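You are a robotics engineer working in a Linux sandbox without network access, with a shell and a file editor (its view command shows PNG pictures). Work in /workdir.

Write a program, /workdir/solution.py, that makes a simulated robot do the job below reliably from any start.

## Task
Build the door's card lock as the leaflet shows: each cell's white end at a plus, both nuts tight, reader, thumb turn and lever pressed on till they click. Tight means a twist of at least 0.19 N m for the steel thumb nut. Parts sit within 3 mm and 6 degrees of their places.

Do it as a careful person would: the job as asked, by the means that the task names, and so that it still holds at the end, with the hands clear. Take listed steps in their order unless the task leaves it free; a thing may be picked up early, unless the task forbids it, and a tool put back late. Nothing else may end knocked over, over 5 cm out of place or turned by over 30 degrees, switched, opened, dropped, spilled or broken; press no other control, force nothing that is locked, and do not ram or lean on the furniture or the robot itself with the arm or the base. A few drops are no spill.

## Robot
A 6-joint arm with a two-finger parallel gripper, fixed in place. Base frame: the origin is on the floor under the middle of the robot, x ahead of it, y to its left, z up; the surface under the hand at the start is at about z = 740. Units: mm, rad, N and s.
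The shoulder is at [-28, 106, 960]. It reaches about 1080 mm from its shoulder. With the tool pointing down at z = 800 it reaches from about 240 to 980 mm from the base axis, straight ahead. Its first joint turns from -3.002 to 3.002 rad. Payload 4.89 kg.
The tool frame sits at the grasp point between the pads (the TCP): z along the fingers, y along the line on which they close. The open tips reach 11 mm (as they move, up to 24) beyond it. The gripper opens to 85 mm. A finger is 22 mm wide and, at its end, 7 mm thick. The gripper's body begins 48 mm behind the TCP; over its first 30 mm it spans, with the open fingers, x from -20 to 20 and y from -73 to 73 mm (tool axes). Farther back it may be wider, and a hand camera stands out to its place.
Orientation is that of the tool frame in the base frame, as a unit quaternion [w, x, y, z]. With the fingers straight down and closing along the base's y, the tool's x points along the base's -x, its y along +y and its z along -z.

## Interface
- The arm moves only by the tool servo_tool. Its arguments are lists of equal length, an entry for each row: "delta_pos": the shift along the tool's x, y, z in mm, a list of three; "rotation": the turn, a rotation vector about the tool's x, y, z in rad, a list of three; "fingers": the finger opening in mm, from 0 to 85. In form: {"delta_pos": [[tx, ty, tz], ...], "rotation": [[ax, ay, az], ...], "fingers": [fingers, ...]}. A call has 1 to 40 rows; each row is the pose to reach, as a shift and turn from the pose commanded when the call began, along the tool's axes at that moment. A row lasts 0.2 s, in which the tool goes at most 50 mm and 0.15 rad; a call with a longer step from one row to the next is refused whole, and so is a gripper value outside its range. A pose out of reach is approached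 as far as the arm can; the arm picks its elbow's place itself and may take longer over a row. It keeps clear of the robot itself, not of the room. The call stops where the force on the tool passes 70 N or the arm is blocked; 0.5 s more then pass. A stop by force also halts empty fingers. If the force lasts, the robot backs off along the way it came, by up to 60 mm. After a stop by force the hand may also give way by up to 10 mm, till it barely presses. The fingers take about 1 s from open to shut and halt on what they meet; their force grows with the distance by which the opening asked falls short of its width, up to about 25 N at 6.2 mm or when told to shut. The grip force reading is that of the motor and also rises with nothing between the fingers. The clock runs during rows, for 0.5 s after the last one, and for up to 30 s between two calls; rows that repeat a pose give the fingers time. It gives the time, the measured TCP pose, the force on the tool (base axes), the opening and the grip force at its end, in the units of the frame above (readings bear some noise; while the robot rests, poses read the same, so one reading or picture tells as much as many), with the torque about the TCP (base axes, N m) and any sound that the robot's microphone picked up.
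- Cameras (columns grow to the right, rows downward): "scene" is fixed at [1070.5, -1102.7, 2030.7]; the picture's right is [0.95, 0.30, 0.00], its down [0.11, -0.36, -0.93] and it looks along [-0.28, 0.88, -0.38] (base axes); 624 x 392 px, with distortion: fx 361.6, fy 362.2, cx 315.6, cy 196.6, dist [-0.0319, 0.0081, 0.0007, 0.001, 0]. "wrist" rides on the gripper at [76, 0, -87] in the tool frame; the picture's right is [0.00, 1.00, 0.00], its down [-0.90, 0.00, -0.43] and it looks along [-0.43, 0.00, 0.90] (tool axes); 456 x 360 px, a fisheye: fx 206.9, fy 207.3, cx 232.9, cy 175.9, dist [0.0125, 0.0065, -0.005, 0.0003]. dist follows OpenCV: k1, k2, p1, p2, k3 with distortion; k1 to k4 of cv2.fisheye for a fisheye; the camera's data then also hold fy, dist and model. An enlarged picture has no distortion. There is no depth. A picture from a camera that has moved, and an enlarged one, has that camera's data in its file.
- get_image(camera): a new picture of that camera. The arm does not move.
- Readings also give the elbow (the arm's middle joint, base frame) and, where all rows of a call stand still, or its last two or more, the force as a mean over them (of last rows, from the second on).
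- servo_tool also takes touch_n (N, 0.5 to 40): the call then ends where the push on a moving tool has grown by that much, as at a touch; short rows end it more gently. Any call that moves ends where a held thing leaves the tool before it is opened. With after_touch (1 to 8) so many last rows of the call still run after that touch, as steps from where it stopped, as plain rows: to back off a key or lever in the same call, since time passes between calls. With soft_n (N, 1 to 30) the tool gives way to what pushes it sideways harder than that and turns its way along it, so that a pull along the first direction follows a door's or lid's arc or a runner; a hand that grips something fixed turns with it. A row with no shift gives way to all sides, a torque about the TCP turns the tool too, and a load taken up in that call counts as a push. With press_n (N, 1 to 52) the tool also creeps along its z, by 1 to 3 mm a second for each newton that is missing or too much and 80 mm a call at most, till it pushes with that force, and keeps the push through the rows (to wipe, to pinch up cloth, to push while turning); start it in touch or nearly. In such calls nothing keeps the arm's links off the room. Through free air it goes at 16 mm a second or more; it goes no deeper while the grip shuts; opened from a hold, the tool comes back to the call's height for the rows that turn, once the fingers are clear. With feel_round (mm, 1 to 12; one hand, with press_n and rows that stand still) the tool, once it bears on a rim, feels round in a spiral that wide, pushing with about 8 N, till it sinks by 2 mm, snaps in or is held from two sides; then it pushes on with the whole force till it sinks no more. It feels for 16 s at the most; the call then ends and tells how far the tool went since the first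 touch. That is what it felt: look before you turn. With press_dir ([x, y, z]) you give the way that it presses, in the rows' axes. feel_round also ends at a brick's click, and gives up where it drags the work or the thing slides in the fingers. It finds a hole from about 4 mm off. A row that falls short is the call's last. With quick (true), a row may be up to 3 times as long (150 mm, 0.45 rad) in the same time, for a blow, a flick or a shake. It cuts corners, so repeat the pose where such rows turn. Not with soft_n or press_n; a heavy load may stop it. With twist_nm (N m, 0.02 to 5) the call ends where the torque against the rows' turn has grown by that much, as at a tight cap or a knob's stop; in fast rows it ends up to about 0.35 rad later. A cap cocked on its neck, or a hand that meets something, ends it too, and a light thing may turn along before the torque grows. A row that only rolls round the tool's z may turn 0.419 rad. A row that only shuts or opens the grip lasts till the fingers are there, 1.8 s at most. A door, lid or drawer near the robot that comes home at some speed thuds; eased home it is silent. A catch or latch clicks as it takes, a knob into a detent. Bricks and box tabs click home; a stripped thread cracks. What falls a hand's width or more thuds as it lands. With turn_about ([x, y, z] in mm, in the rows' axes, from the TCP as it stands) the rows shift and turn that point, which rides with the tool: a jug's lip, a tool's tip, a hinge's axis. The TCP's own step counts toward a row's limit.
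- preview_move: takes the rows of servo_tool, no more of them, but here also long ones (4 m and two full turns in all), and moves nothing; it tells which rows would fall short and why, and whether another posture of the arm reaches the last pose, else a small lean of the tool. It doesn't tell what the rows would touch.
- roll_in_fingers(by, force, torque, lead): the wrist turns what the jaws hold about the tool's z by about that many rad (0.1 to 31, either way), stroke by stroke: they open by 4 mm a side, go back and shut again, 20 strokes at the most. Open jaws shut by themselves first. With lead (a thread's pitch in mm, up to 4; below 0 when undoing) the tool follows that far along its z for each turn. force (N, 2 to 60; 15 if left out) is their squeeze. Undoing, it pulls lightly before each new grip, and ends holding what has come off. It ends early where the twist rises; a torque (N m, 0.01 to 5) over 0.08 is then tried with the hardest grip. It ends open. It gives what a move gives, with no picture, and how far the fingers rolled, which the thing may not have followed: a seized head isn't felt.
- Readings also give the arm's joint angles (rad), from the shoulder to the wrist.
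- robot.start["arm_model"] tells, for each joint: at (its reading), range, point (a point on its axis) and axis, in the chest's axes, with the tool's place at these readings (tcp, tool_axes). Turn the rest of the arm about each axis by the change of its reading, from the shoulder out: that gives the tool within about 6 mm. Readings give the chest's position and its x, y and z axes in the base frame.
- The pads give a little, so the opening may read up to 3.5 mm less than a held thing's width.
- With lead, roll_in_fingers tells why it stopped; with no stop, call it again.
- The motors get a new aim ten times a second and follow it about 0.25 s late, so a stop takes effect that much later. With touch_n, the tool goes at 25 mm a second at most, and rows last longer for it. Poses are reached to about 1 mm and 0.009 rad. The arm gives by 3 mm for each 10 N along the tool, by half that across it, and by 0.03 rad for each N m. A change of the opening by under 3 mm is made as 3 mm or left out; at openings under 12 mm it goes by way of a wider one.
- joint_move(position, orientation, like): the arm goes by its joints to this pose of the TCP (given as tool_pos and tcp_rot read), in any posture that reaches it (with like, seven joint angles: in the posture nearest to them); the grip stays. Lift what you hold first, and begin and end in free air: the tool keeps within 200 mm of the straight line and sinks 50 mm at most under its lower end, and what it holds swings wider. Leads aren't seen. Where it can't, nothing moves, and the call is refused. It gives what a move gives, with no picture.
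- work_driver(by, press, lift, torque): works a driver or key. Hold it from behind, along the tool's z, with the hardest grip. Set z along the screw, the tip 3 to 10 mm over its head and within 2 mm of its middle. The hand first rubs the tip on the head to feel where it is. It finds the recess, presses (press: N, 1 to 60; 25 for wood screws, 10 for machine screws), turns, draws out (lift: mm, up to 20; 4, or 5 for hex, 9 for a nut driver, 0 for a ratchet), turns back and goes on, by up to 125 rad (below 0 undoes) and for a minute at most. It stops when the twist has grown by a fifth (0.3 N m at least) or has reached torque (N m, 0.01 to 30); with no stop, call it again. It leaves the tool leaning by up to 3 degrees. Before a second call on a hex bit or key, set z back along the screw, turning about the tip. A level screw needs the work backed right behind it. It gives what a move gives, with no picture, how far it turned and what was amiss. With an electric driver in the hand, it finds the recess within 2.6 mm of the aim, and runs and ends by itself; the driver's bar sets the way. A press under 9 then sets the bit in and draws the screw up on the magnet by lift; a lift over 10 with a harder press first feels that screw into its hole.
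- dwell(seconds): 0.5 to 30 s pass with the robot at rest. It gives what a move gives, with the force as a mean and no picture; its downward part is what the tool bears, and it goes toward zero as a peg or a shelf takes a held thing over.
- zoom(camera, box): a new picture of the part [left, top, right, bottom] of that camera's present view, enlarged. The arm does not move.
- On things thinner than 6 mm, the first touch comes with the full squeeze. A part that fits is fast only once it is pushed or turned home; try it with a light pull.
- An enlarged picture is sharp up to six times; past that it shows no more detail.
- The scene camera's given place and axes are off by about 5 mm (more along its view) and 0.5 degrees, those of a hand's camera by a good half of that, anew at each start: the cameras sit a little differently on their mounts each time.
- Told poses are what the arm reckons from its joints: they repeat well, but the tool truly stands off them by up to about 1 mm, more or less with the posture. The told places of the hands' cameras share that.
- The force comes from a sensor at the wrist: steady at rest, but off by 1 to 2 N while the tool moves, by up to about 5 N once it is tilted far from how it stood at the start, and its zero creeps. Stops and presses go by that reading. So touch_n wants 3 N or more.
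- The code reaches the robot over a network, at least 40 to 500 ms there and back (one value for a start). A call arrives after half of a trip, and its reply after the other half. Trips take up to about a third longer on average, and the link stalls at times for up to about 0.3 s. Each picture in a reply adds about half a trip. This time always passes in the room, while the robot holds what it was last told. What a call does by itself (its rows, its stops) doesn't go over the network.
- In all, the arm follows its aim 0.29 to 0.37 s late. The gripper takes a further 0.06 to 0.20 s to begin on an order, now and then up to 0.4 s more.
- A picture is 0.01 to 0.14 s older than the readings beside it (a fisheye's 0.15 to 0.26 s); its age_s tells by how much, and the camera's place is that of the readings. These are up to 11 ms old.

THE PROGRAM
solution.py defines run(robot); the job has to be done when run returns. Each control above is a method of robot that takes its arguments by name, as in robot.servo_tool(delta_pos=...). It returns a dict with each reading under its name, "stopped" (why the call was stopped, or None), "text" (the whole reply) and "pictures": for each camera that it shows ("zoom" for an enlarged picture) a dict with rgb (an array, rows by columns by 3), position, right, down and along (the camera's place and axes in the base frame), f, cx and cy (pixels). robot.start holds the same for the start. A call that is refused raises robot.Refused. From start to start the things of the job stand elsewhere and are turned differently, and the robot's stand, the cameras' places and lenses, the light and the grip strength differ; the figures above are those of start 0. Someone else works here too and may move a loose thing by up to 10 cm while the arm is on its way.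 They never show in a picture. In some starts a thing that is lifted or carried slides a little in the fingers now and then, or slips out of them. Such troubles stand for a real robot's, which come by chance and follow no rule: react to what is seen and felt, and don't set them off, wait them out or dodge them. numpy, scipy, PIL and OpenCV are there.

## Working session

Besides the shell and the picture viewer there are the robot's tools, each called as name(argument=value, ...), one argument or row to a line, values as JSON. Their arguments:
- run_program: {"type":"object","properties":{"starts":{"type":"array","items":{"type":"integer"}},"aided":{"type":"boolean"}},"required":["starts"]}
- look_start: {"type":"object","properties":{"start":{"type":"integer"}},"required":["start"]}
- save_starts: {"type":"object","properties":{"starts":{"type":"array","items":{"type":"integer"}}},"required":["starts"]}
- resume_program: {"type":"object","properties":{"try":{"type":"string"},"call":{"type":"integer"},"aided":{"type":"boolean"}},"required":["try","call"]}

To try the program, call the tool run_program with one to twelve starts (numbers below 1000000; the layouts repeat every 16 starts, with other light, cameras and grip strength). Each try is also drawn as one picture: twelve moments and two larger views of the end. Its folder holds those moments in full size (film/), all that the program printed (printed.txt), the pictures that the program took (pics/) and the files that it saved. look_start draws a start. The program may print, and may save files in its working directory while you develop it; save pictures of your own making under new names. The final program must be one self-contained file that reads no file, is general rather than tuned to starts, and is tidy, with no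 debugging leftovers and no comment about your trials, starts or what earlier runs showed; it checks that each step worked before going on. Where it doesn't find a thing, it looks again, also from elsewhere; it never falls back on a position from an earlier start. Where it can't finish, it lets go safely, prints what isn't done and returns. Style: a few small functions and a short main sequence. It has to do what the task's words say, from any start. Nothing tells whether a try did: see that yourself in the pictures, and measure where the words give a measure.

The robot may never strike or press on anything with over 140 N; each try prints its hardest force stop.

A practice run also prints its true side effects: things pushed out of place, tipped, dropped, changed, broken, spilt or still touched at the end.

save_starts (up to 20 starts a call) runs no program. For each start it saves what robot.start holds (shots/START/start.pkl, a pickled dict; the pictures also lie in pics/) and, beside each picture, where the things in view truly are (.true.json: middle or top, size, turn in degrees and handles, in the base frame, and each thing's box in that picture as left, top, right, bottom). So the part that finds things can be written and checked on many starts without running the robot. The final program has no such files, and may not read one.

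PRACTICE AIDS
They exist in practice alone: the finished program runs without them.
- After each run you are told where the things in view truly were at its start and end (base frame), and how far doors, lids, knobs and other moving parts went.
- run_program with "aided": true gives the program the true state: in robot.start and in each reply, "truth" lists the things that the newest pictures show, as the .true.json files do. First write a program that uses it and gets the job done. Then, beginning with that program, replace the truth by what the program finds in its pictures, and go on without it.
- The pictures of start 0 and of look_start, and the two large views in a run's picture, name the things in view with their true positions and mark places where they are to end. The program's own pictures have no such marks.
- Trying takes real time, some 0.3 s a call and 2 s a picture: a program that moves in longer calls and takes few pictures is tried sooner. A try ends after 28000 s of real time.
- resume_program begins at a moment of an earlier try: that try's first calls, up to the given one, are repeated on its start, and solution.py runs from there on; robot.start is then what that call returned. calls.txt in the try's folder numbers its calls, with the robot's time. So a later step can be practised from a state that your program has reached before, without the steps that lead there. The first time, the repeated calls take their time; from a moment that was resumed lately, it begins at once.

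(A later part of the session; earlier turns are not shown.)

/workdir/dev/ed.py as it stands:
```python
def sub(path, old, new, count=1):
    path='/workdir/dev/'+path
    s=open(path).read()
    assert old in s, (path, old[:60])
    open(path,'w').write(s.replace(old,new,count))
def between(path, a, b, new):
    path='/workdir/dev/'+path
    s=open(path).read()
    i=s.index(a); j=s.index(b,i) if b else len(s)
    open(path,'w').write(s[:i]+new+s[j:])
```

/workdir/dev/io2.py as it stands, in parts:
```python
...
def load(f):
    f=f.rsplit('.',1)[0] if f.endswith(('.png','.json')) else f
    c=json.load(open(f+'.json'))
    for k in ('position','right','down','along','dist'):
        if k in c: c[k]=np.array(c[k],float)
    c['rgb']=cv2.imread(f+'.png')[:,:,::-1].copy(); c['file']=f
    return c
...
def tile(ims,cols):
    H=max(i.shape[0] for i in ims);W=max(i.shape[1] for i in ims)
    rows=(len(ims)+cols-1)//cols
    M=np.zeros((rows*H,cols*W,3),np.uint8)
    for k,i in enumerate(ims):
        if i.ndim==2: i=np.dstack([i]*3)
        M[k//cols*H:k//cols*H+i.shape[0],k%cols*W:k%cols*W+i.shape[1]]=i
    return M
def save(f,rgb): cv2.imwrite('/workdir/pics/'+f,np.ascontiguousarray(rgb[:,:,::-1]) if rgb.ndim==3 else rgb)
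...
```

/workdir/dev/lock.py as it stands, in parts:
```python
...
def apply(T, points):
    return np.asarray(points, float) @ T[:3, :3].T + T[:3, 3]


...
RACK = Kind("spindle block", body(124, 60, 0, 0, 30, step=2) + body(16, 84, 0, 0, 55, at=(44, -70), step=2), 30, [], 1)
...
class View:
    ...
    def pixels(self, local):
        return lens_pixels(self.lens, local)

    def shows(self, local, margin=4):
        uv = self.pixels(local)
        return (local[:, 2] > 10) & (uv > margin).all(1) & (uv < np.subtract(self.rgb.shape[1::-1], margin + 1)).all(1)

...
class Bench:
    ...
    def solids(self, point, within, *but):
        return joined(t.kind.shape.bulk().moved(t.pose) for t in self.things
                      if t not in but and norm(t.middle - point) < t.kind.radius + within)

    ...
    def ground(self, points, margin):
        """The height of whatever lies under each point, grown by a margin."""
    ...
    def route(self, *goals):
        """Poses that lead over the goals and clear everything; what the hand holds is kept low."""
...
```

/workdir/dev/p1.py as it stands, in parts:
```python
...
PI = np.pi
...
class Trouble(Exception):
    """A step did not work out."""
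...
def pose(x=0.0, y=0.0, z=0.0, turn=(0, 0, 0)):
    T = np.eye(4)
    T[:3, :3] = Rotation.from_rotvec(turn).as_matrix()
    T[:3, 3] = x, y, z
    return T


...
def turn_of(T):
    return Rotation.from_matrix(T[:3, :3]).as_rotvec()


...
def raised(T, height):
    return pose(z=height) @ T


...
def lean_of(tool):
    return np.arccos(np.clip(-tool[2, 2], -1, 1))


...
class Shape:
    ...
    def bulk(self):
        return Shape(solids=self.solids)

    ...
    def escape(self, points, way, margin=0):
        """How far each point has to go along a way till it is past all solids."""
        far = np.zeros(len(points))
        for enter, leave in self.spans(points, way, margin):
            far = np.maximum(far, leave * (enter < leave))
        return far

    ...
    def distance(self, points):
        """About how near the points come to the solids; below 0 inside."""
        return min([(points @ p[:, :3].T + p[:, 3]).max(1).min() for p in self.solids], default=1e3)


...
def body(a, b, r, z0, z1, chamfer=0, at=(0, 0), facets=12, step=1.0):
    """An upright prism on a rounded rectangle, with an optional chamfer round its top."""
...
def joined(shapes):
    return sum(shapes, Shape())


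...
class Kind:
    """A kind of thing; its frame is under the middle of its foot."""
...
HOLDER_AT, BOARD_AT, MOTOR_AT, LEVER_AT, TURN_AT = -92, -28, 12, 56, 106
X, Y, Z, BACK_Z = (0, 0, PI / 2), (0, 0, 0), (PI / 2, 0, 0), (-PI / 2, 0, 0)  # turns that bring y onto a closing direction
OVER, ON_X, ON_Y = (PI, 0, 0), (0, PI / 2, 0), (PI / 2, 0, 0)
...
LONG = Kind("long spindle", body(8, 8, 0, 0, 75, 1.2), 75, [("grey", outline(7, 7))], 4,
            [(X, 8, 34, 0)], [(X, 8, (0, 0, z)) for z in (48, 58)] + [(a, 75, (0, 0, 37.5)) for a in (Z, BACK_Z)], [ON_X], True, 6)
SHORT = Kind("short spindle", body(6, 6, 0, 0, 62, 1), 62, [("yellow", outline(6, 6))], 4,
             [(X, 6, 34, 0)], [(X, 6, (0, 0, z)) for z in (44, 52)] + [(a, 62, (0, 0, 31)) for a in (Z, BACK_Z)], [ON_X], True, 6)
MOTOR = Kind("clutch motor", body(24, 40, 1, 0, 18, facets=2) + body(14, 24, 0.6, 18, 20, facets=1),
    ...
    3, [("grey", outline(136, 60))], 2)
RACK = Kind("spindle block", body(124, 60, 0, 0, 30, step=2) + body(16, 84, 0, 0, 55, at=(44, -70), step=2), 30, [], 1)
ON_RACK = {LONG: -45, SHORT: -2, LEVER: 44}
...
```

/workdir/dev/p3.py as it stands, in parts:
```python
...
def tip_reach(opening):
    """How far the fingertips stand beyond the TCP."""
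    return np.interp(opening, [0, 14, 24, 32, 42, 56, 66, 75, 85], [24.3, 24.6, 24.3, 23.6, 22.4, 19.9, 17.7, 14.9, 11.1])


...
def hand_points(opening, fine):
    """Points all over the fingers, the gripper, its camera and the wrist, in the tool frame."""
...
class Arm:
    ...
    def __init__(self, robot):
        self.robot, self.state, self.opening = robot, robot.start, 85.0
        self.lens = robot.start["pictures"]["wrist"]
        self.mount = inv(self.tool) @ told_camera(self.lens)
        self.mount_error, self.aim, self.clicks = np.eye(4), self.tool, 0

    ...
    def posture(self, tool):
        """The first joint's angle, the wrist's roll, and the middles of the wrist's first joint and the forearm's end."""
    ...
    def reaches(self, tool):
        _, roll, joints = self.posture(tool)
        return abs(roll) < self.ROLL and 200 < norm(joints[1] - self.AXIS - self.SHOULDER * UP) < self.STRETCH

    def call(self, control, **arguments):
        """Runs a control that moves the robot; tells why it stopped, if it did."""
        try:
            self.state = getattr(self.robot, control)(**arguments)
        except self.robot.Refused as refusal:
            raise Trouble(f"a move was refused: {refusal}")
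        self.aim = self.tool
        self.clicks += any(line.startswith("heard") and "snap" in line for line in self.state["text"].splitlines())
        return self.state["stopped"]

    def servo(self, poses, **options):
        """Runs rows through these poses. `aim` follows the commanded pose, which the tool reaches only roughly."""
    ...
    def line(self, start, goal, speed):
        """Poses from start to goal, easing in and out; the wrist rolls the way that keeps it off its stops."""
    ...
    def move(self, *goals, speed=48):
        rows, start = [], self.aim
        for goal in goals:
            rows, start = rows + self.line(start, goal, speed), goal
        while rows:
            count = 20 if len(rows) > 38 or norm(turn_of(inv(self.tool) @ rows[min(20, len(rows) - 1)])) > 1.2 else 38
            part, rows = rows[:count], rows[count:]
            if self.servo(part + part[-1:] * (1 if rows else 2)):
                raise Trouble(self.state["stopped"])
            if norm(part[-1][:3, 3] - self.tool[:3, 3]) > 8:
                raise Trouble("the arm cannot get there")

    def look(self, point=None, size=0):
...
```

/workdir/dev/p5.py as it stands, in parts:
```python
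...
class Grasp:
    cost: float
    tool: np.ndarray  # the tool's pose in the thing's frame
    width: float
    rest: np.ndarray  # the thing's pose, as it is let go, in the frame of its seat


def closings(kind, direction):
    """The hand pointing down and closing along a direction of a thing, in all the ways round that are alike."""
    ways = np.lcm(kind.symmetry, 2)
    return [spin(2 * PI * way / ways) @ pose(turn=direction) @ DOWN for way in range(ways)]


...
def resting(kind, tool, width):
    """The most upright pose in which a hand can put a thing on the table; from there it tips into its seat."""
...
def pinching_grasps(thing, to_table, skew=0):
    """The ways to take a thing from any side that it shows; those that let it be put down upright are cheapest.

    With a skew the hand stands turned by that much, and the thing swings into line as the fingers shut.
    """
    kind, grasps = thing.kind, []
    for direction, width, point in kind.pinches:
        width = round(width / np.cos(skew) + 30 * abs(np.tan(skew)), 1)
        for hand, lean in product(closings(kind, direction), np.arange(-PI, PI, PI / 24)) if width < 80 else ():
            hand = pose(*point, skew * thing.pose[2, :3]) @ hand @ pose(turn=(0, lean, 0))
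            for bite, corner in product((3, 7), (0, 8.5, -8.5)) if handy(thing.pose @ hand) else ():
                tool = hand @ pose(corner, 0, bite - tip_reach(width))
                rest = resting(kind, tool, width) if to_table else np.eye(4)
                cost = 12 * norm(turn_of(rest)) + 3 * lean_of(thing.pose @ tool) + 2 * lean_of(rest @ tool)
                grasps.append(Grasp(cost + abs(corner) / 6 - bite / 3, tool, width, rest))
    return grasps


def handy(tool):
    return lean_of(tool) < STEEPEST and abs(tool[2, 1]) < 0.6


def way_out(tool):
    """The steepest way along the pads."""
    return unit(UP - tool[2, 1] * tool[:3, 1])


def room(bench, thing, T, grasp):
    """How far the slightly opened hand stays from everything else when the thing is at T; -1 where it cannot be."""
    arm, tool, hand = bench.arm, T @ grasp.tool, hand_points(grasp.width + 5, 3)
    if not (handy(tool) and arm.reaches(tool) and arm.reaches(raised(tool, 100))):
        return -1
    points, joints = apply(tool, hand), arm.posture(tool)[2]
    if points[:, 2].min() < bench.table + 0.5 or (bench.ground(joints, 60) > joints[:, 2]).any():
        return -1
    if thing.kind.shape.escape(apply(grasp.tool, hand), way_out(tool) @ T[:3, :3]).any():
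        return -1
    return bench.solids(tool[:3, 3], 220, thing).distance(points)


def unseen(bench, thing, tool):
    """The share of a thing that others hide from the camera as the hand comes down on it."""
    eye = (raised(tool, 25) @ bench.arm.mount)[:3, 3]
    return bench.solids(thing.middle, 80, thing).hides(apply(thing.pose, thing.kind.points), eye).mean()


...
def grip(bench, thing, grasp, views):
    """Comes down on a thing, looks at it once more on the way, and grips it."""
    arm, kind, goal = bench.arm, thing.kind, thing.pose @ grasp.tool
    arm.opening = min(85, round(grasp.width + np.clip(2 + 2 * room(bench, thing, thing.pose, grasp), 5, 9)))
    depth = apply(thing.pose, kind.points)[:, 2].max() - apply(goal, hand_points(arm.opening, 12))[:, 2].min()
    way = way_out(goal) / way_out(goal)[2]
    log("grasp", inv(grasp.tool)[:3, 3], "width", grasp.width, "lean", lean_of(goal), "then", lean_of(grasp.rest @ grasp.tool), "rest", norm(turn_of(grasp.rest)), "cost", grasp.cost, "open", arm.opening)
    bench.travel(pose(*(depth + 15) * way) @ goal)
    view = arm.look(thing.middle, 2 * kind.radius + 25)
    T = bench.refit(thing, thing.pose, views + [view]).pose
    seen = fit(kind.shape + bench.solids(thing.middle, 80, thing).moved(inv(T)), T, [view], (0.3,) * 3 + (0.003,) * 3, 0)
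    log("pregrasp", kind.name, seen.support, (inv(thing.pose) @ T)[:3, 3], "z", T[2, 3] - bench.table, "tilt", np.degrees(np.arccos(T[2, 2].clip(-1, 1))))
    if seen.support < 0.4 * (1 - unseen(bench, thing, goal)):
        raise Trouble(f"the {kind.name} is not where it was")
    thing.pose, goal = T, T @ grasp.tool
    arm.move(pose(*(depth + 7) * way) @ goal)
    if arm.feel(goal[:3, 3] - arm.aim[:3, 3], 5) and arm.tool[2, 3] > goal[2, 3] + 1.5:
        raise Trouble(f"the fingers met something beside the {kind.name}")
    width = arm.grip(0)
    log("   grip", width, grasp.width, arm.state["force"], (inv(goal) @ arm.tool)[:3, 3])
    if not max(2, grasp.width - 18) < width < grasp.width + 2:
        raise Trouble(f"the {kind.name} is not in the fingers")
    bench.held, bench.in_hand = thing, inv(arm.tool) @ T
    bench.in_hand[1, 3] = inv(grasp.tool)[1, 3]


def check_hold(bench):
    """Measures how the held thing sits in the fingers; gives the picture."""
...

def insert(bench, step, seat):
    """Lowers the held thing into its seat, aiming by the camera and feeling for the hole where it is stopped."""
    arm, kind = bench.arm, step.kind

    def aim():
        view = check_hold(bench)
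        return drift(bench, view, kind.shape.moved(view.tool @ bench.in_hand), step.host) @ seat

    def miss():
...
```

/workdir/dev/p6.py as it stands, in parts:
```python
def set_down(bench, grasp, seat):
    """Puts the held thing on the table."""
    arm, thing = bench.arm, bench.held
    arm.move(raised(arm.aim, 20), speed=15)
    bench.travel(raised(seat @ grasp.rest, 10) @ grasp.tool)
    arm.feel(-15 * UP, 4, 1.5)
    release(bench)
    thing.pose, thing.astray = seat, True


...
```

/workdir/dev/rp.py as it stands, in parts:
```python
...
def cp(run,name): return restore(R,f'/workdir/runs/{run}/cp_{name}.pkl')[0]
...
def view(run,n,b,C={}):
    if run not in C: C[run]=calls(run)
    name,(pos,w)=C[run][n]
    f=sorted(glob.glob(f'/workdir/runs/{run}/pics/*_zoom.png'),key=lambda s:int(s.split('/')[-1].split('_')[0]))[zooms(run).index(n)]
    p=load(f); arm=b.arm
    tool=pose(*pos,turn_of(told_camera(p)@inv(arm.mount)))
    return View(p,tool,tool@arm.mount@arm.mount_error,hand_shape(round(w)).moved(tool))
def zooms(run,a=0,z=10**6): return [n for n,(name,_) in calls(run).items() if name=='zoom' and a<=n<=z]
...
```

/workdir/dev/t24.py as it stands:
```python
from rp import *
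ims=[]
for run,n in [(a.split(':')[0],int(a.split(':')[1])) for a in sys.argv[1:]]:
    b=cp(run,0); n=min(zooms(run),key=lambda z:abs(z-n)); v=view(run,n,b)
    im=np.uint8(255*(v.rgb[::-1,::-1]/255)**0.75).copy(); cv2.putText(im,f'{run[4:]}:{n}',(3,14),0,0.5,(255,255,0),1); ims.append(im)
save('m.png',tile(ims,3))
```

```bash
cd /workdir; sed -n '56,116p' runs/030_start6/texts.txt | cut -c1-220; grep -v resid runs/030_start6/log.txt | awk '/CHECKPOINT 1 /,/GAVE/' | cut -c1-200
```

```text
56 servo_tool [] [332.2, -609.2, 862.8] [-0.1, -0.1, -0.5] [0.0, 0.0, 0.03] 13.6 
57 zoom [('camera', 'wrist')] None None None None 
58 servo_tool [] [233.7, -840.2, 914.3] [0.3, 0.0, -0.1] [0.02, 0.06, 0.03] 13.6 
59 zoom [('camera', 'wrist')] None None None None 
60 servo_tool [] [179.7, -788.2, 851.2] [0.4, -0.5, 1.0] [0.09, 0.03, 0.03] 13.6 
61 servo_tool [] [179.7, -788.5, 847.1] [0.3, -0.3, 1.1] [0.05, 0.05, 0.02] 13.6 
62 zoom [('camera', 'wrist')] None None None None 
63 servo_tool [] [179.9, -788.4, 840.1] [0.2, -0.8, 0.4] [0.1, 0.05, 0.03] 13.6 
64 servo_tool [('touch_n', 5)] [179.4, -787.9, 805.2] [0.0, -0.1, 0.9] [0.03, 0.0, 0.03] 13.6 
65 servo_tool [] [179.5, -787.9, 805.3] [1.3, -0.1, 1.1] [0.0, 0.05, 0.05] 5.9 
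66 servo_tool [] [179.7, -788.0, 824.6] [0.2, 0.2, -0.2] [0.05, 0.02, 0.02] 5.9 
67 zoom [('camera', 'wrist')] None None None None 
68 servo_tool [] [208.3, -649.4, 851.0] [0.5, -0.4, 0.1] [0.06, 0.06, 0.03] 5.9 
69 servo_tool [] [296.7, -644.3, 859.1] [0.3, 0.1, 0.4] [-0.02, 0.05, 0.01] 5.9 
70 zoom [('camera', 'wrist')] None None None None 
71 servo_tool [] [296.6, -644.3, 859.2] [0.1, 0.0, 0.4] [0.01, 0.01, 0.01] 5.9 
72 servo_tool [] [296.8, -644.3, 879.1] [1.1, 0.0, -0.2] [0.02, 0.16, 0.01] 5.9 
73 servo_tool [] [169.6, -610.4, 809.9] [0.0, 0.7, 0.2] [-0.1, 0.02, 0.06] 5.9 
74 servo_tool [('touch_n', 4)] [169.7, -610.9, 794.2] [0.1, -0.3, 0.4] [0.04, 0.03, 0.04] 5.9 
75 servo_tool [] [169.7, -610.9, 794.2] [0.1, -0.5, 0.6] [0.05, 0.01, 0.04] 11.9 
76 servo_tool [] [169.7, -610.5, 839.0] [0.1, -0.5, -0.4] [0.08, 0.01, 0.03] 11.9 
77 servo_tool [] [89.2, -605.9, 954.4] [0.5, -0.5, 0.5] [0.11, 0.08, 0.01] 11.9 
78 zoom [('camera', 'wrist')] None None None None 
79 servo_tool [] [79.3, -717.9, 954.2] [-0.1, 0.3, -0.1] [-0.03, 0.0, 0.03] 11.9 
80 zoom [('camera', 'wrist')] None None None None 
81 servo_tool [] [181.2, -670.1, 954.6] [0.1, -0.8, -0.3] [0.1, 0.0, 0.01] 11.9 
82 zoom [('camera', 'wrist')] None None None None 
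83 servo_tool [] [129.1, -649.5, 786.1] [0.1, -0.6, 0.8] [0.09, 0.02, 0.01] 14.7 
84 zoom [('camera', 'wrist')] None None None None 
85 servo_tool [] [128.5, -650.5, 776.5] [0.2, -0.1, 0.6] [0.03, 0.02, 0.03] 14.7 
86 servo_tool [('touch_n', 5)] [129.1, -650.3, 764.8] [0.0, -0.3, 0.9] [0.01, 0.05, 0.05] 14.7 stopped in row 6: the force on the tool changed by as much as was asked; the commanded pose now lies on the row's line, as fa
87 servo_tool [] [129.1, -650.3, 764.7] [0.3, -0.3, 0.1] [0.06, 0.05, 0.04] 20.6 
88 servo_tool [] [128.9, -650.5, 810.1] [-0.2, -0.6, -0.2] [0.09, -0.01, 0.03] 20.6 
89 servo_tool [] [140.2, -633.9, 926.1] [0.3, -0.9, 0.2] [0.14, 0.03, 0.01] 20.6 
90 zoom [('camera', 'wrist')] None None None None 
91 servo_tool [] [33.1, -669.7, 926.0] [0.0, 0.2, 0.0] [-0.02, 0.02, 0.02] 20.6 
92 zoom [('camera', 'wrist')] None None None None 
93 servo_tool [] [118.2, -743.5, 926.3] [0.1, 0.2, 0.3] [-0.04, 0.03, 0.04] 20.6 
94 zoom [('camera', 'wrist')] None None None None 
95 servo_tool [] [146.4, -621.5, 773.2] [0.1, 0.2, 0.3] [-0.01, 0.03, 0.04] 85.0 
96 zoom [('camera', 'wrist')] None None None None 
97 servo_tool [] [147.2, -620.4, 765.0] [0.0, 0.0, 0.4] [0.01, 0.0, 0.02] 85.0 
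98 servo_tool [('touch_n', 5)] [147.2, -620.5, 754.5] [0.3, -0.4, 0.7] [0.07, 0.06, 0.04] 85.0 
99 servo_tool [] [147.6, -621.3, 763.2] [-0.2, -0.2, 1.0] [0.02, -0.05, 0.01] 33.2 stopped in row 1: the held thing left the tool; the commanded pose is now the measured one
100 servo_tool [] [147.6, -621.5, 763.3] [0.4, 0.0, 0.3] [0.0, 0.06, 0.02] 39.5 
101 servo_tool [] [147.7, -621.2, 808.3] [0.2, -0.1, -0.1] [0.01, 0.04, 0.01] 39.5 
102 servo_tool [] [133.0, -656.2, 926.5] [0.0, 0.4, 0.5] [-0.06, 0.02, 0.03] 39.5 
103 zoom [('camera', 'wrist')] None None None None 
104 servo_tool [] [175.1, -761.1, 926.4] [0.6, -0.3, -0.2] [0.05, 0.11, 0.04] 39.5 
105 zoom [('camera', 'wrist')] None None None None 
106 servo_tool [] [244.2, -672.1, 927.0] [-0.2, -0.2, 0.4] [0.03, -0.01, 0.02] 39.5 
107 zoom [('camera', 'wrist')] None None None None 
108 servo_tool [] [180.5, -656.1, 810.0] [0.3, -0.2, 1.3] [0.06, 0.06, 0.04] 85.0 
109 servo_tool [] [162.8, -651.6, 770.5] [0.2, -0.2, 0.6] [0.06, 0.06, 0.04] 85.0 
110 zoom [('camera', 'wrist')] None None None None 
111 servo_tool [] [163.1, -650.2, 763.3] [1.3, -0.4, 1.2] [0.07, 0.2, 0.03] 85.0 
112 servo_tool [('touch_n', 5)] [163.0, -651.2, 753.1] [0.1, -0.1, 0.7] [0.03, 0.0, 0.04] 85.0 
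113 servo_tool [] [162.6, -651.4, 764.4] [-2.0, 4.0, 28.2] [0.4, -0.09, 0.04] 5.9 
114 servo_tool [] [162.7, -651.3, 764.6] [0.4, -0.3, 1.5] [0.09, 0.04, 0.0] 11.9 
115 servo_tool [] [162.9, -651.2, 798.0] [0.7, -0.6, 0.9] [0.11, 0.09, 0.01] 11.9 
CHECKPOINT 1 call 57
inspect short spindle 0.85 0.90 [ 0.09 -0.14  0.04]
grasp [ 0.    0.   58.43] width 6 lean 0.00 then 0.00 rest 0.00 cost 0.00 open 15
pregrasp short spindle 0.92 [-0.79 -0.21  0.4 ] z 6.40 tilt 0.58
   grip 5.90 6 [1.3, -0.1, 1.1] [ 0.12 -0.44 -0.88]
   hold 0.66 [-0.11 -0.11 -0.03] [-0.19 -0.04 -0.14] 5.90
   hold 0.20 [-0.36 -0.3  -0.09] [-0.16 -0.32  0.14] 5.90
   slid? 0.16 [-0.3   0.05 -1.08] [ 0.23  0.05 -0.38]
TROUBLE the short spindle is not seen in the fingers call 70
CHECKPOINT trouble70 call 70
   truth [([57.0, -0.0, 7.0], 90, 0), ([106.0, 26.0, 43.0], 93, 76)]
examine short spindle 0.76 [ 150.95 -628.78  743.1 ] door [ 198.01 -113.87  -46.48] tilt 89.95
SHIFT short spindle [213.92 -70.14 -49.97]
grasp [60.5   0.   21.43] width 6.00 lean 0.01 then 1.09 rest 0.48 cost 8.39 open 15
pregrasp short spindle 0.78 [-0.29 -0.04  0.83] z 3.78 tilt 91.79
TROUBLE the fingers met something beside the short spindle call 86
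CHECKPOINT trouble86 call 86
   truth [([57.0, -0.0, 7.0], 90, 0), ([198.0, -114.0, -47.0], 181, 90)]
examine short spindle 0.64 [ 150.12 -629.75  743.45] door [ 199.28 -113.77  -46.12] tilt 89.84
SHIFT short spindle [ 330.39 -132.48  -49.96]
grasp [-18.54 -29.33  11.85] width 75.80 lean 0.03 then 0.09 rest 1.47 cost 18.35 open 85
pregrasp short spindle 0.92 [0.64 0.03 1.53] z 3.22 tilt 89.70
   grip 33.20 75.80 [-0.2, -0.2, 1.0] [-0.38  0.04 -8.65]
TROUBLE the short spindle is not in the fingers call 99
CHECKPOINT trouble99 call 99
   truth [([57.0, -0.0, 7.0], 90, 0), ([212.0, -113.0, -47.0], 98, 90)]
examine short spindle 0.79 [ 162.55 -650.24  741.45] door [205.02 -90.5  -48.12] tilt 89.88
SHIFT short spindle [ 132.43 -115.57  -49.98]
grasp [-10.04  29.33  11.44] width 75.80 lean 0.02 then 0.09 rest 1.49 cost 17.05 open 85
pregrasp short spindle 0.76 [-0.05 -0.01 -0.78] z 1.88 tilt 89.86
   grip 5.90 75.80 [-2.0, 4.0, 28.2] [  1.63  -0.53 -11.2 ]
TROUBLE the short spindle is not in the fingers call 113
CHECKPOINT trouble113 call 113
   truth [([57.0, -0.0, 7.0], 90, 0), ([204.0, -90.0, -47.0], 270, 90)]
GAVE UP the arm cannot get there
```

```bash
cd /workdir/dev; OMP_NUM_THREADS=1 python t24.py 030_start6:62 030_start6:67 030_start6:70 030_start6:82 030_start6:84 030_start6:96 030_start6:110 030_start11:418 030_start11:420; grep -n "resid" ../runs/030_start6/log.txt | sed -n '40,60p' | cut -c1-120
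```

```text
82:      resid [ 0.3  -0.34 -0.8 ] [-1.49  4.71 -1.38] False {}
84:      resid [ 0.1  -0.24 -0.  ] [-1.49  4.71 -1.38] False {}
86:      resid [ 0.27 -0.3  -0.14] [-0.35 -2.56  1.82] False {}
87:      resid [-0.35  0.42 -0.24] [-1.08  0.45  3.64] False {}
93:      resid [-0.25  0.42 -0.34] [-1.08  0.45  3.64] False {}
94:      resid [-0.45  0.42 -0.24] [-1.08  0.45  3.64] False {}
95:      resid [-0.03 -0.55 -1.02] [ 3.04  4.09 -2.56] False {}
96:      resid [-0.13 -0.05 -0.  ] [ 3.04  4.09 -2.56] False {'touch_n': 4}
97:      resid [-0.13 -0.05 -0.  ] [ 3.04  4.09 -2.56] False {}
98:      resid [-0.13 -0.45  0.2 ] [ 3.04  4.09 -2.56] False {}
99:      resid [0.49 0.25 0.  ] [ 1.85  0.77 -0.  ] False {}
100:      resid [ 0.2  -0.05  0.2 ] [-1.85 -0.77  0.  ] False {}
101:      resid [ 0.38  0.05 -0.2 ] [-1.85 -0.77  0.  ] False {}
105:      resid [ 0.67 -0.03 -0.01] [-2.43  0.58 -2.24] False {}
107:      resid [ 0.4  -0.37 -0.28] [-0.29  2.65  4.72] False {}
108:      resid [-0.13 -0.63 -1.89] [-0.29  2.65  4.72] True {'touch_n': 5}
112:      resid [-0.13 -0.63  0.1 ] [-0.29  2.65  4.72] False {}
113:      resid [ 0.07 -0.43 -0.3 ] [-0.29  2.65  4.72] False {}
114:      resid [ 0.5  -0.58  0.11] [-0.46  6.31  8.92] False {}
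115:      resid [ 0.33 -0.51  0.21] [1.85 0.76 0.  ] False {}
116:      resid [ 0.39 -0.62 -0.09] [ 1.85  0.76 -0.  ] False {}
```

View /workdir/pics/m.png

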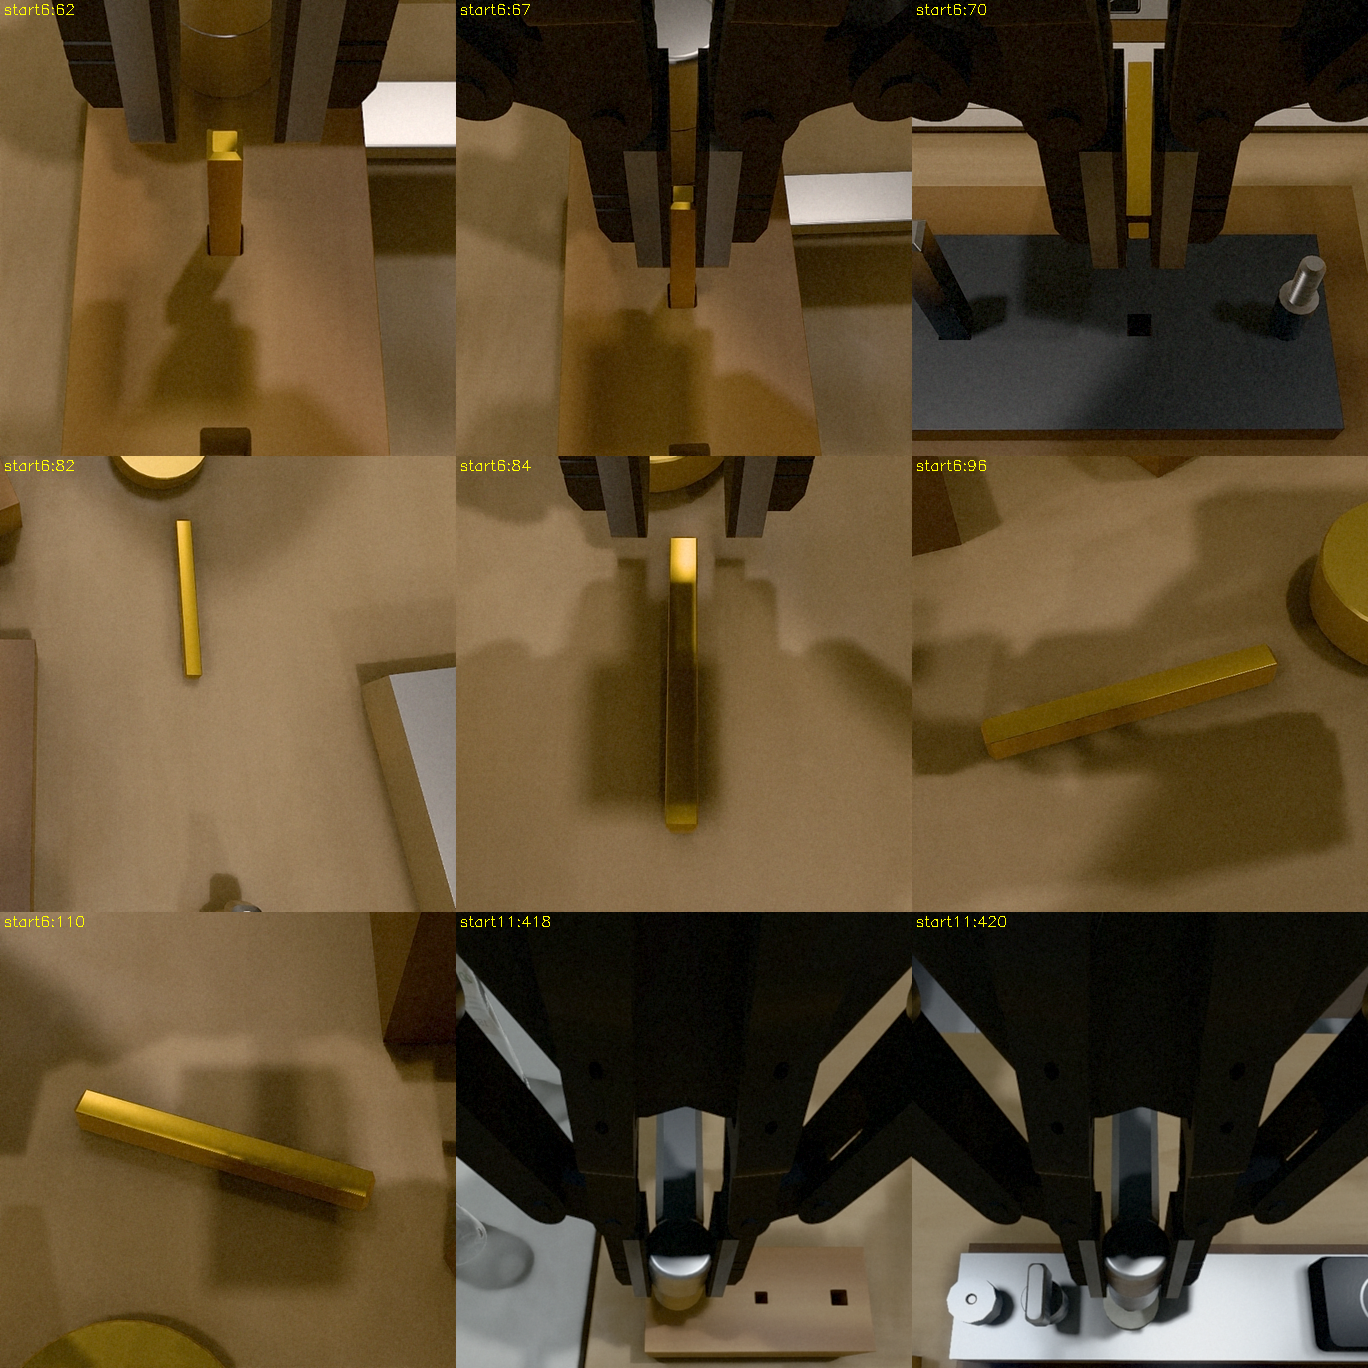

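```bash
cd /workdir/dev; grep -h -o "row [0-9]* .*short.*" ../runs/02*/texts.txt | cut -c1-300 | sort | uniq -c | sort -rn | head -3;  cat ../runs/0[23]*/texts.txt | grep -o "heard: .*" | cut -c1-60| sort | uniq -c | sort -rn | head; python - <<'E'
from rp import *
print(zooms('030_start10',455,500), zooms('030_start8',370,470))
E
OMP_NUM_THREADS=1 python t24.py 030_start10:462 030_start10:470 030_start10:472 030_start10:474 030_start8:386 030_start8:388
```

```text
      1 row 9 (row 9: the arm would meet the robot's body; short by 32.0 mm and 0.017 rad)
      1 row 7 (row 7: joint 3 at its end (1 is at the shoulder); short by 11.0 mm and 0.017 rad)
      1 row 6 (row 6: joint 3 at its end (1 is at the shoulder); short by 5.0 mm and 0.052 rad)
      8 heard: snap | stopped in row 14: the force on the tool chang
      6 heard: snap | stopped in row 11: the force on the tool chang
      6 heard: snap
      5 heard: snap | stopped in row 15: the force on the tool chang
      4 heard: pop
      1 heard: thud, thud, thud, thud
      1 heard: thud | stopped in row 7: the held thing left the tool
      1 heard: snap | stops so far: 1, the hardest at 73 N | stopped
      1 heard: snap | stopped in row 9: the force on the tool change
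[456, 458, 463, 472, 474, 476, 478, 484, 486, 488, 490, 496, 498, 500] [371, 373, 378, 387, 389, 391, 393, 395, 397, 399, 401, 403, 405, 407, 409, 411, 413, 415, 417, 421, 423, 426, 428, 430, 432, 434, 436, 438, 440, 442, 444, 446, 448, 450, 452, 454, 458, 460, 462, 464, 466, 468, 470]
```

View /workdir/pics/m.png

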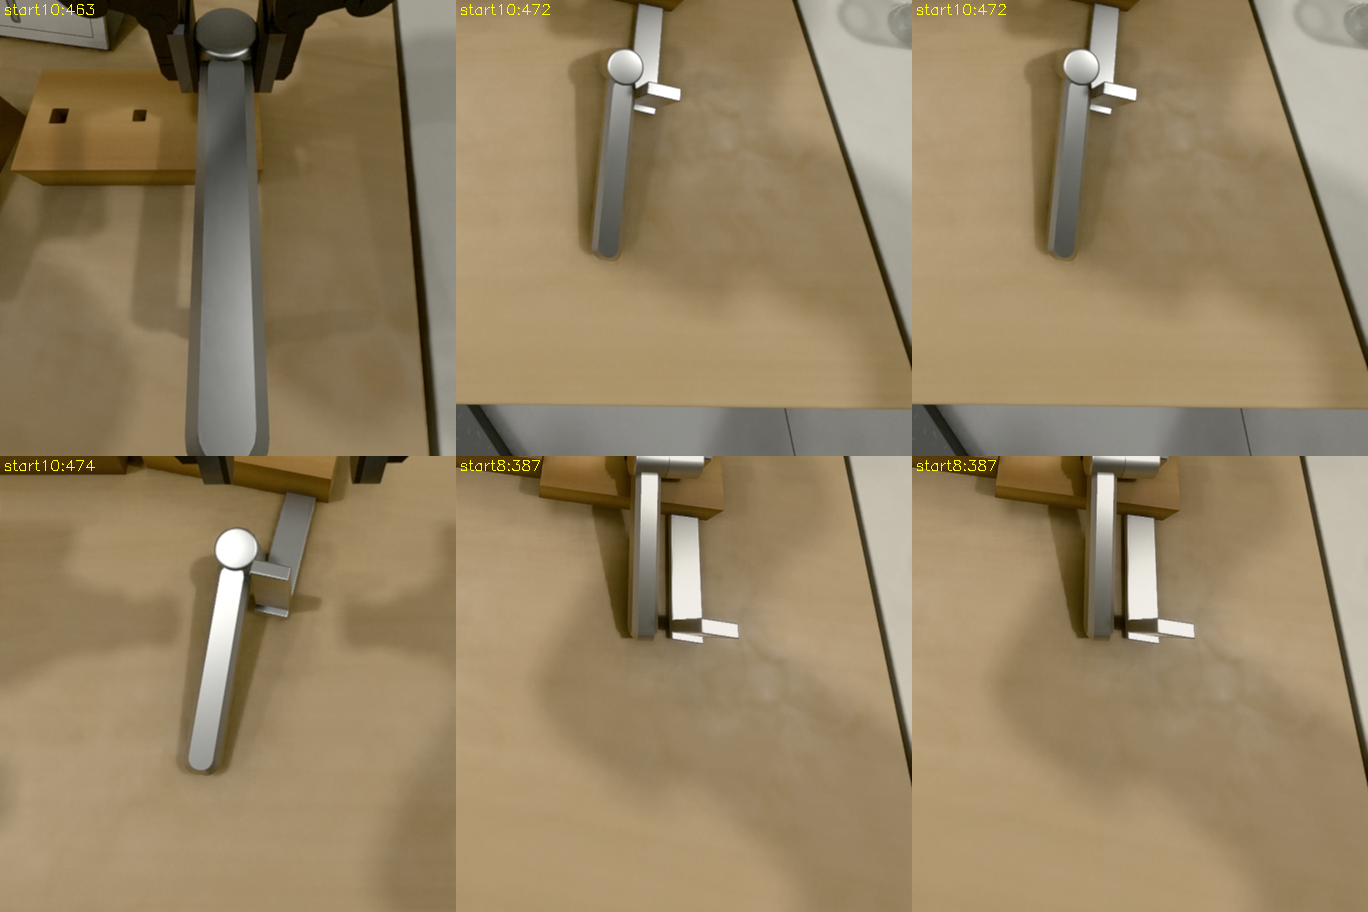

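```bash
cd /workdir/dev; OMP_NUM_THREADS=1 python - <<'E'
from rp import *
ims=[]
for run,a in (('030_start10',465),('030_start8',380)):
    b=cp(run,0); rack=[t for t in b.things if t.kind is RACK][0]
    p=apply(rack.pose,[44,0,40]); k=0
    for n in zooms(run,a,a+130):
        v=view(run,n,b); loc=apply(inv(v.camera),[p])
        if v.shows(loc,60)[0]:
            x,y=v.pixels(loc)[0].astype(int); h=70
            c=v.rgb[max(0,y-h):y+h,max(0,x-h):x+h]
            im=cv2.resize(np.uint8(255*(c[::-1,::-1]/255)**0.75),(330,330),interpolation=cv2.INTER_CUBIC); cv2.putText(im,f'{run[4:]}:{n}',(3,14),0,0.5,(255,255,0),1); ims.append(im); k+=1
            if k==4: break
save('m.png',tile(ims,4))
E
```

```text
(no output)
```

View /workdir/pics/m.png

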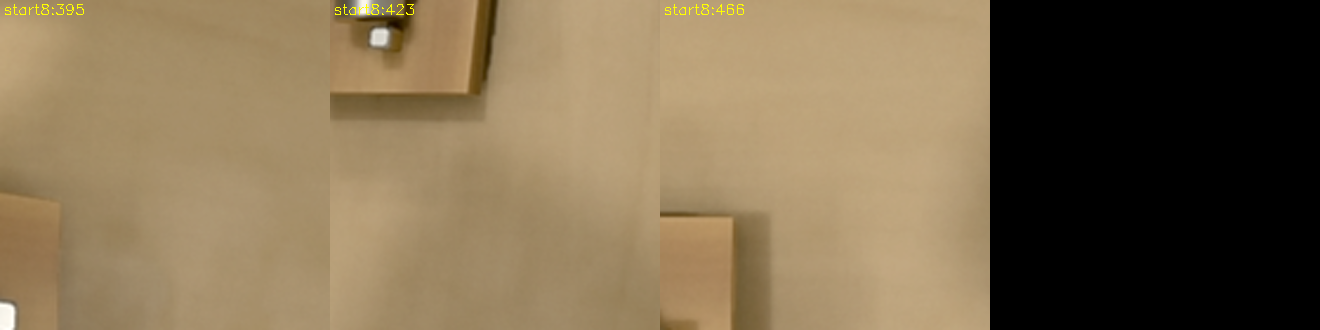

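```bash
cd /workdir/dev; python - <<'E'
import json,glob
f=sorted(glob.glob('/workdir/shots/*/*.true.json')+glob.glob('/workdir/shots/*/pics/*.true.json'))
d=json.load(open(f[0]))
for t in (d if isinstance(d,list) else d.get('things',d)):
    if 'block' in str(t.get('name')) or 'lever' in str(t.get('name')): print(t)
E
python - <<'E'
from ed import *
sub('p1.py','''[(X, 8, (0, 0, z)) for z in (48, 58)] + [(a, 75, (0, 0, 37.5)) for a in (Z, BACK_Z)], [ON_X]''','''[(X, 8, (0, 0, z)) for z in (48, 58)], [ON_X]''')
sub('p1.py','''[(X, 6, (0, 0, z)) for z in (44, 52)] + [(a, 62, (0, 0, 31)) for a in (Z, BACK_Z)], [ON_X]''','''[(X, 6, (0, 0, z)) for z in (44, 52)], [ON_X]''')
sub('p1.py','''X, Y, Z, BACK_Z = (0, 0, PI / 2), (0, 0, 0), (PI / 2, 0, 0), (-PI / 2, 0, 0)  # turns''','''X, Y = (0, 0, PI / 2), (0, 0, 0)  # turns''')
sub('p1.py','''RACK = Kind("spindle block", body(124, 60, 0, 0, 30, step=2) + body(16, 84, 0, 0, 55, at=(44, -70), step=2), 30, [], 1)''',
'''RACK = Kind("spindle block", joined(
    [body(124, 60, 0, 0, 30, step=2), body(8, 8, 0, 30, 56, at=(44, 0)).bulk(),
     body(18, 82, 0, 0, 3, at=(44, -71), step=2), body(18, 12, 0, 0, 57, at=(44, -104), step=2)]), 30, [], 1)''')
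# arm
sub('p3.py','''        self.mount_error, self.aim, self.clicks = np.eye(4), self.tool, 0''','''        self.mount_error, self.aim, self.clicked = np.eye(4), self.tool, False''')
sub('p3.py','''        self.clicks += any(line.startswith("heard") and "snap" in line for line in self.state["text"].splitlines())
''','''        for sound in " ".join(line for line in self.state["text"].splitlines() if line.startswith("heard")).split():
            self.clicked = "snap" in sound or self.clicked and "pop" not in sound
''')
sub('p3.py','''            if self.servo(part + part[-1:] * (1 if rows else 2)):
                raise Trouble(self.state["stopped"])
            if norm(part[-1][:3, 3] - self.tool[:3, 3]) > 8:
                raise Trouble("the arm cannot get there")
''','''            stopped = self.servo(part + part[-1:] * (1 if rows else 2))
            if not stopped and 3 < norm(part[-1][:3, 3] - self.tool[:3, 3]) < 25:
                stopped = self.servo(part[-1:] * 3)
            if stopped or norm(part[-1][:3, 3] - self.tool[:3, 3]) > 8:
                raise Trouble(stopped or "the arm cannot get there")
''')
# grasps
sub('p5.py','''    rest: np.ndarray  # the thing's pose, as it is let go, in the frame of its seat
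''','''    rest: np.ndarray  # the thing's pose, as it is let go, in the frame of its seat
    gape: float = 0   # how much wider the thing is between the pads before it swings into line
''')
between('p5.py','''    for direction, width, point in kind.pinches:''','''def handy''','''    for direction, width, point in kind.pinches:
        gape = round(width / np.cos(skew) - width + 30 * abs(np.tan(skew)))
        for hand, lean in product(closings(kind, direction), np.arange(-PI, PI, PI / 24)) if width + gape < 80 else ():
            hand = pose(*point, skew * thing.pose[2, :3]) @ hand @ pose(turn=(0, lean, 0))
            for bite, corner in product((1.5, 3, 7), (0, 8.5, -8.5)) if handy(thing.pose @ hand) else ():
                tool = hand @ pose(corner, 0, bite - tip_reach(width))
                rest = resting(kind, tool, width) if to_table else np.eye(4)
                cost = 12 * norm(turn_of(rest)) + 3 * lean_of(thing.pose @ tool) + 2 * lean_of(rest @ tool)
                grasps.append(Grasp(cost + abs(corner) / 6 + 6 / bite + abs(skew) * width / 4, tool, width, rest, gape))
    return grasps


''')
between('p5.py','''def room(bench''','''def unseen''','''def room(bench, thing, T, grasp):
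    """How far the hand, shut or slightly open, stays from all else when the thing is at T; -1 where it cannot be."""
    arm, tool, hand = bench.arm, T @ grasp.tool, hand_points(grasp.width + grasp.gape + 5, 3)
    if not (handy(tool) and arm.reaches(tool) and arm.reaches(raised(tool, 100))):
        return -1
    points, joints = apply(tool, np.vstack([hand, hand_points(grasp.width, 3)])), arm.posture(tool)[2]
    if points[:, 2].min() < bench.table + 0.4 or (bench.ground(joints, 60) > joints[:, 2]).any():
        return -1
    if thing.kind.shape.escape(apply(grasp.tool, hand), way_out(tool) @ T[:3, :3]).any():
        return -1
    return bench.solids(tool[:3, 3], 220, thing).distance(points)


''')
sub('p5.py','''round(grasp.width + np.clip(2''','''round(grasp.width + grasp.gape + np.clip(2''')
sub('p5.py','''    thing.pose, goal = T, T @ grasp.tool
''','''    thing.pose, goal = T, T @ grasp.tool
    goal = raised(goal, max(0, bench.table + 0.4 - apply(goal, hand_points(grasp.width, 12))[:, 2].min()))
''')
sub('p5.py','''    if not max(2, grasp.width - 18) < width < grasp.width + 2:''','''    if not max(2, grasp.width - 8) < width < grasp.width + grasp.gape + 2:''')
sub('p5.py','''def insert(bench, step, seat):''','''def lift(bench):
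    """Draws the held thing straight up, clear of where it stood."""
    bench.arm.move(max(raised(bench.arm.aim, 20), bench.route()[0], key=lambda T: T[2, 3]), speed=15)


def insert(bench, step, seat):''')
sub('p5.py','''    arm.move(raised(arm.aim, 20), speed=15)
    check_hold(bench)''','''    lift(bench)
    check_hold(bench)''')
sub('p6.py','''    arm.move(raised(arm.aim, 20), speed=15)
''','''    lift(bench)
''')
E
grep -n "fitted" p[1-6].py | cut -c1-170
```

```text
p1.py:3:Every part is a small 3D model that is found and fitted in the hand camera's pictures.
p1.py:205:    stand: float = 0          # height of its foot over the table before it is fitted
p1.py:390:    With mount_slack the camera's mount is fitted too.
p4.py:9:    fitted: bool = False
p4.py:162:        return [t for t in self.things if t.kind is kind and not t.fitted]
p4.py:307:                other.astray |= other.kind in self.STOCK and not other.fitted
p5.py:178:                   for t in bench.things if t.fitted] + [hidden_by.bulk()]).moved(inv(door))
p5.py:259:            thing.pose, thing.fitted = seat @ pose(*miss[:2, 3]) @ spin(heading(miss)), True
p6.py:67:    """A grasp and a seat for a part as it lies, if there are any. Tall parts can be fitted with a leaning hand."""
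p6.py:147:        if thing.fitted:
p6.py:151:    raise Trouble(f"the {step.kind.name} could not be fitted")
```

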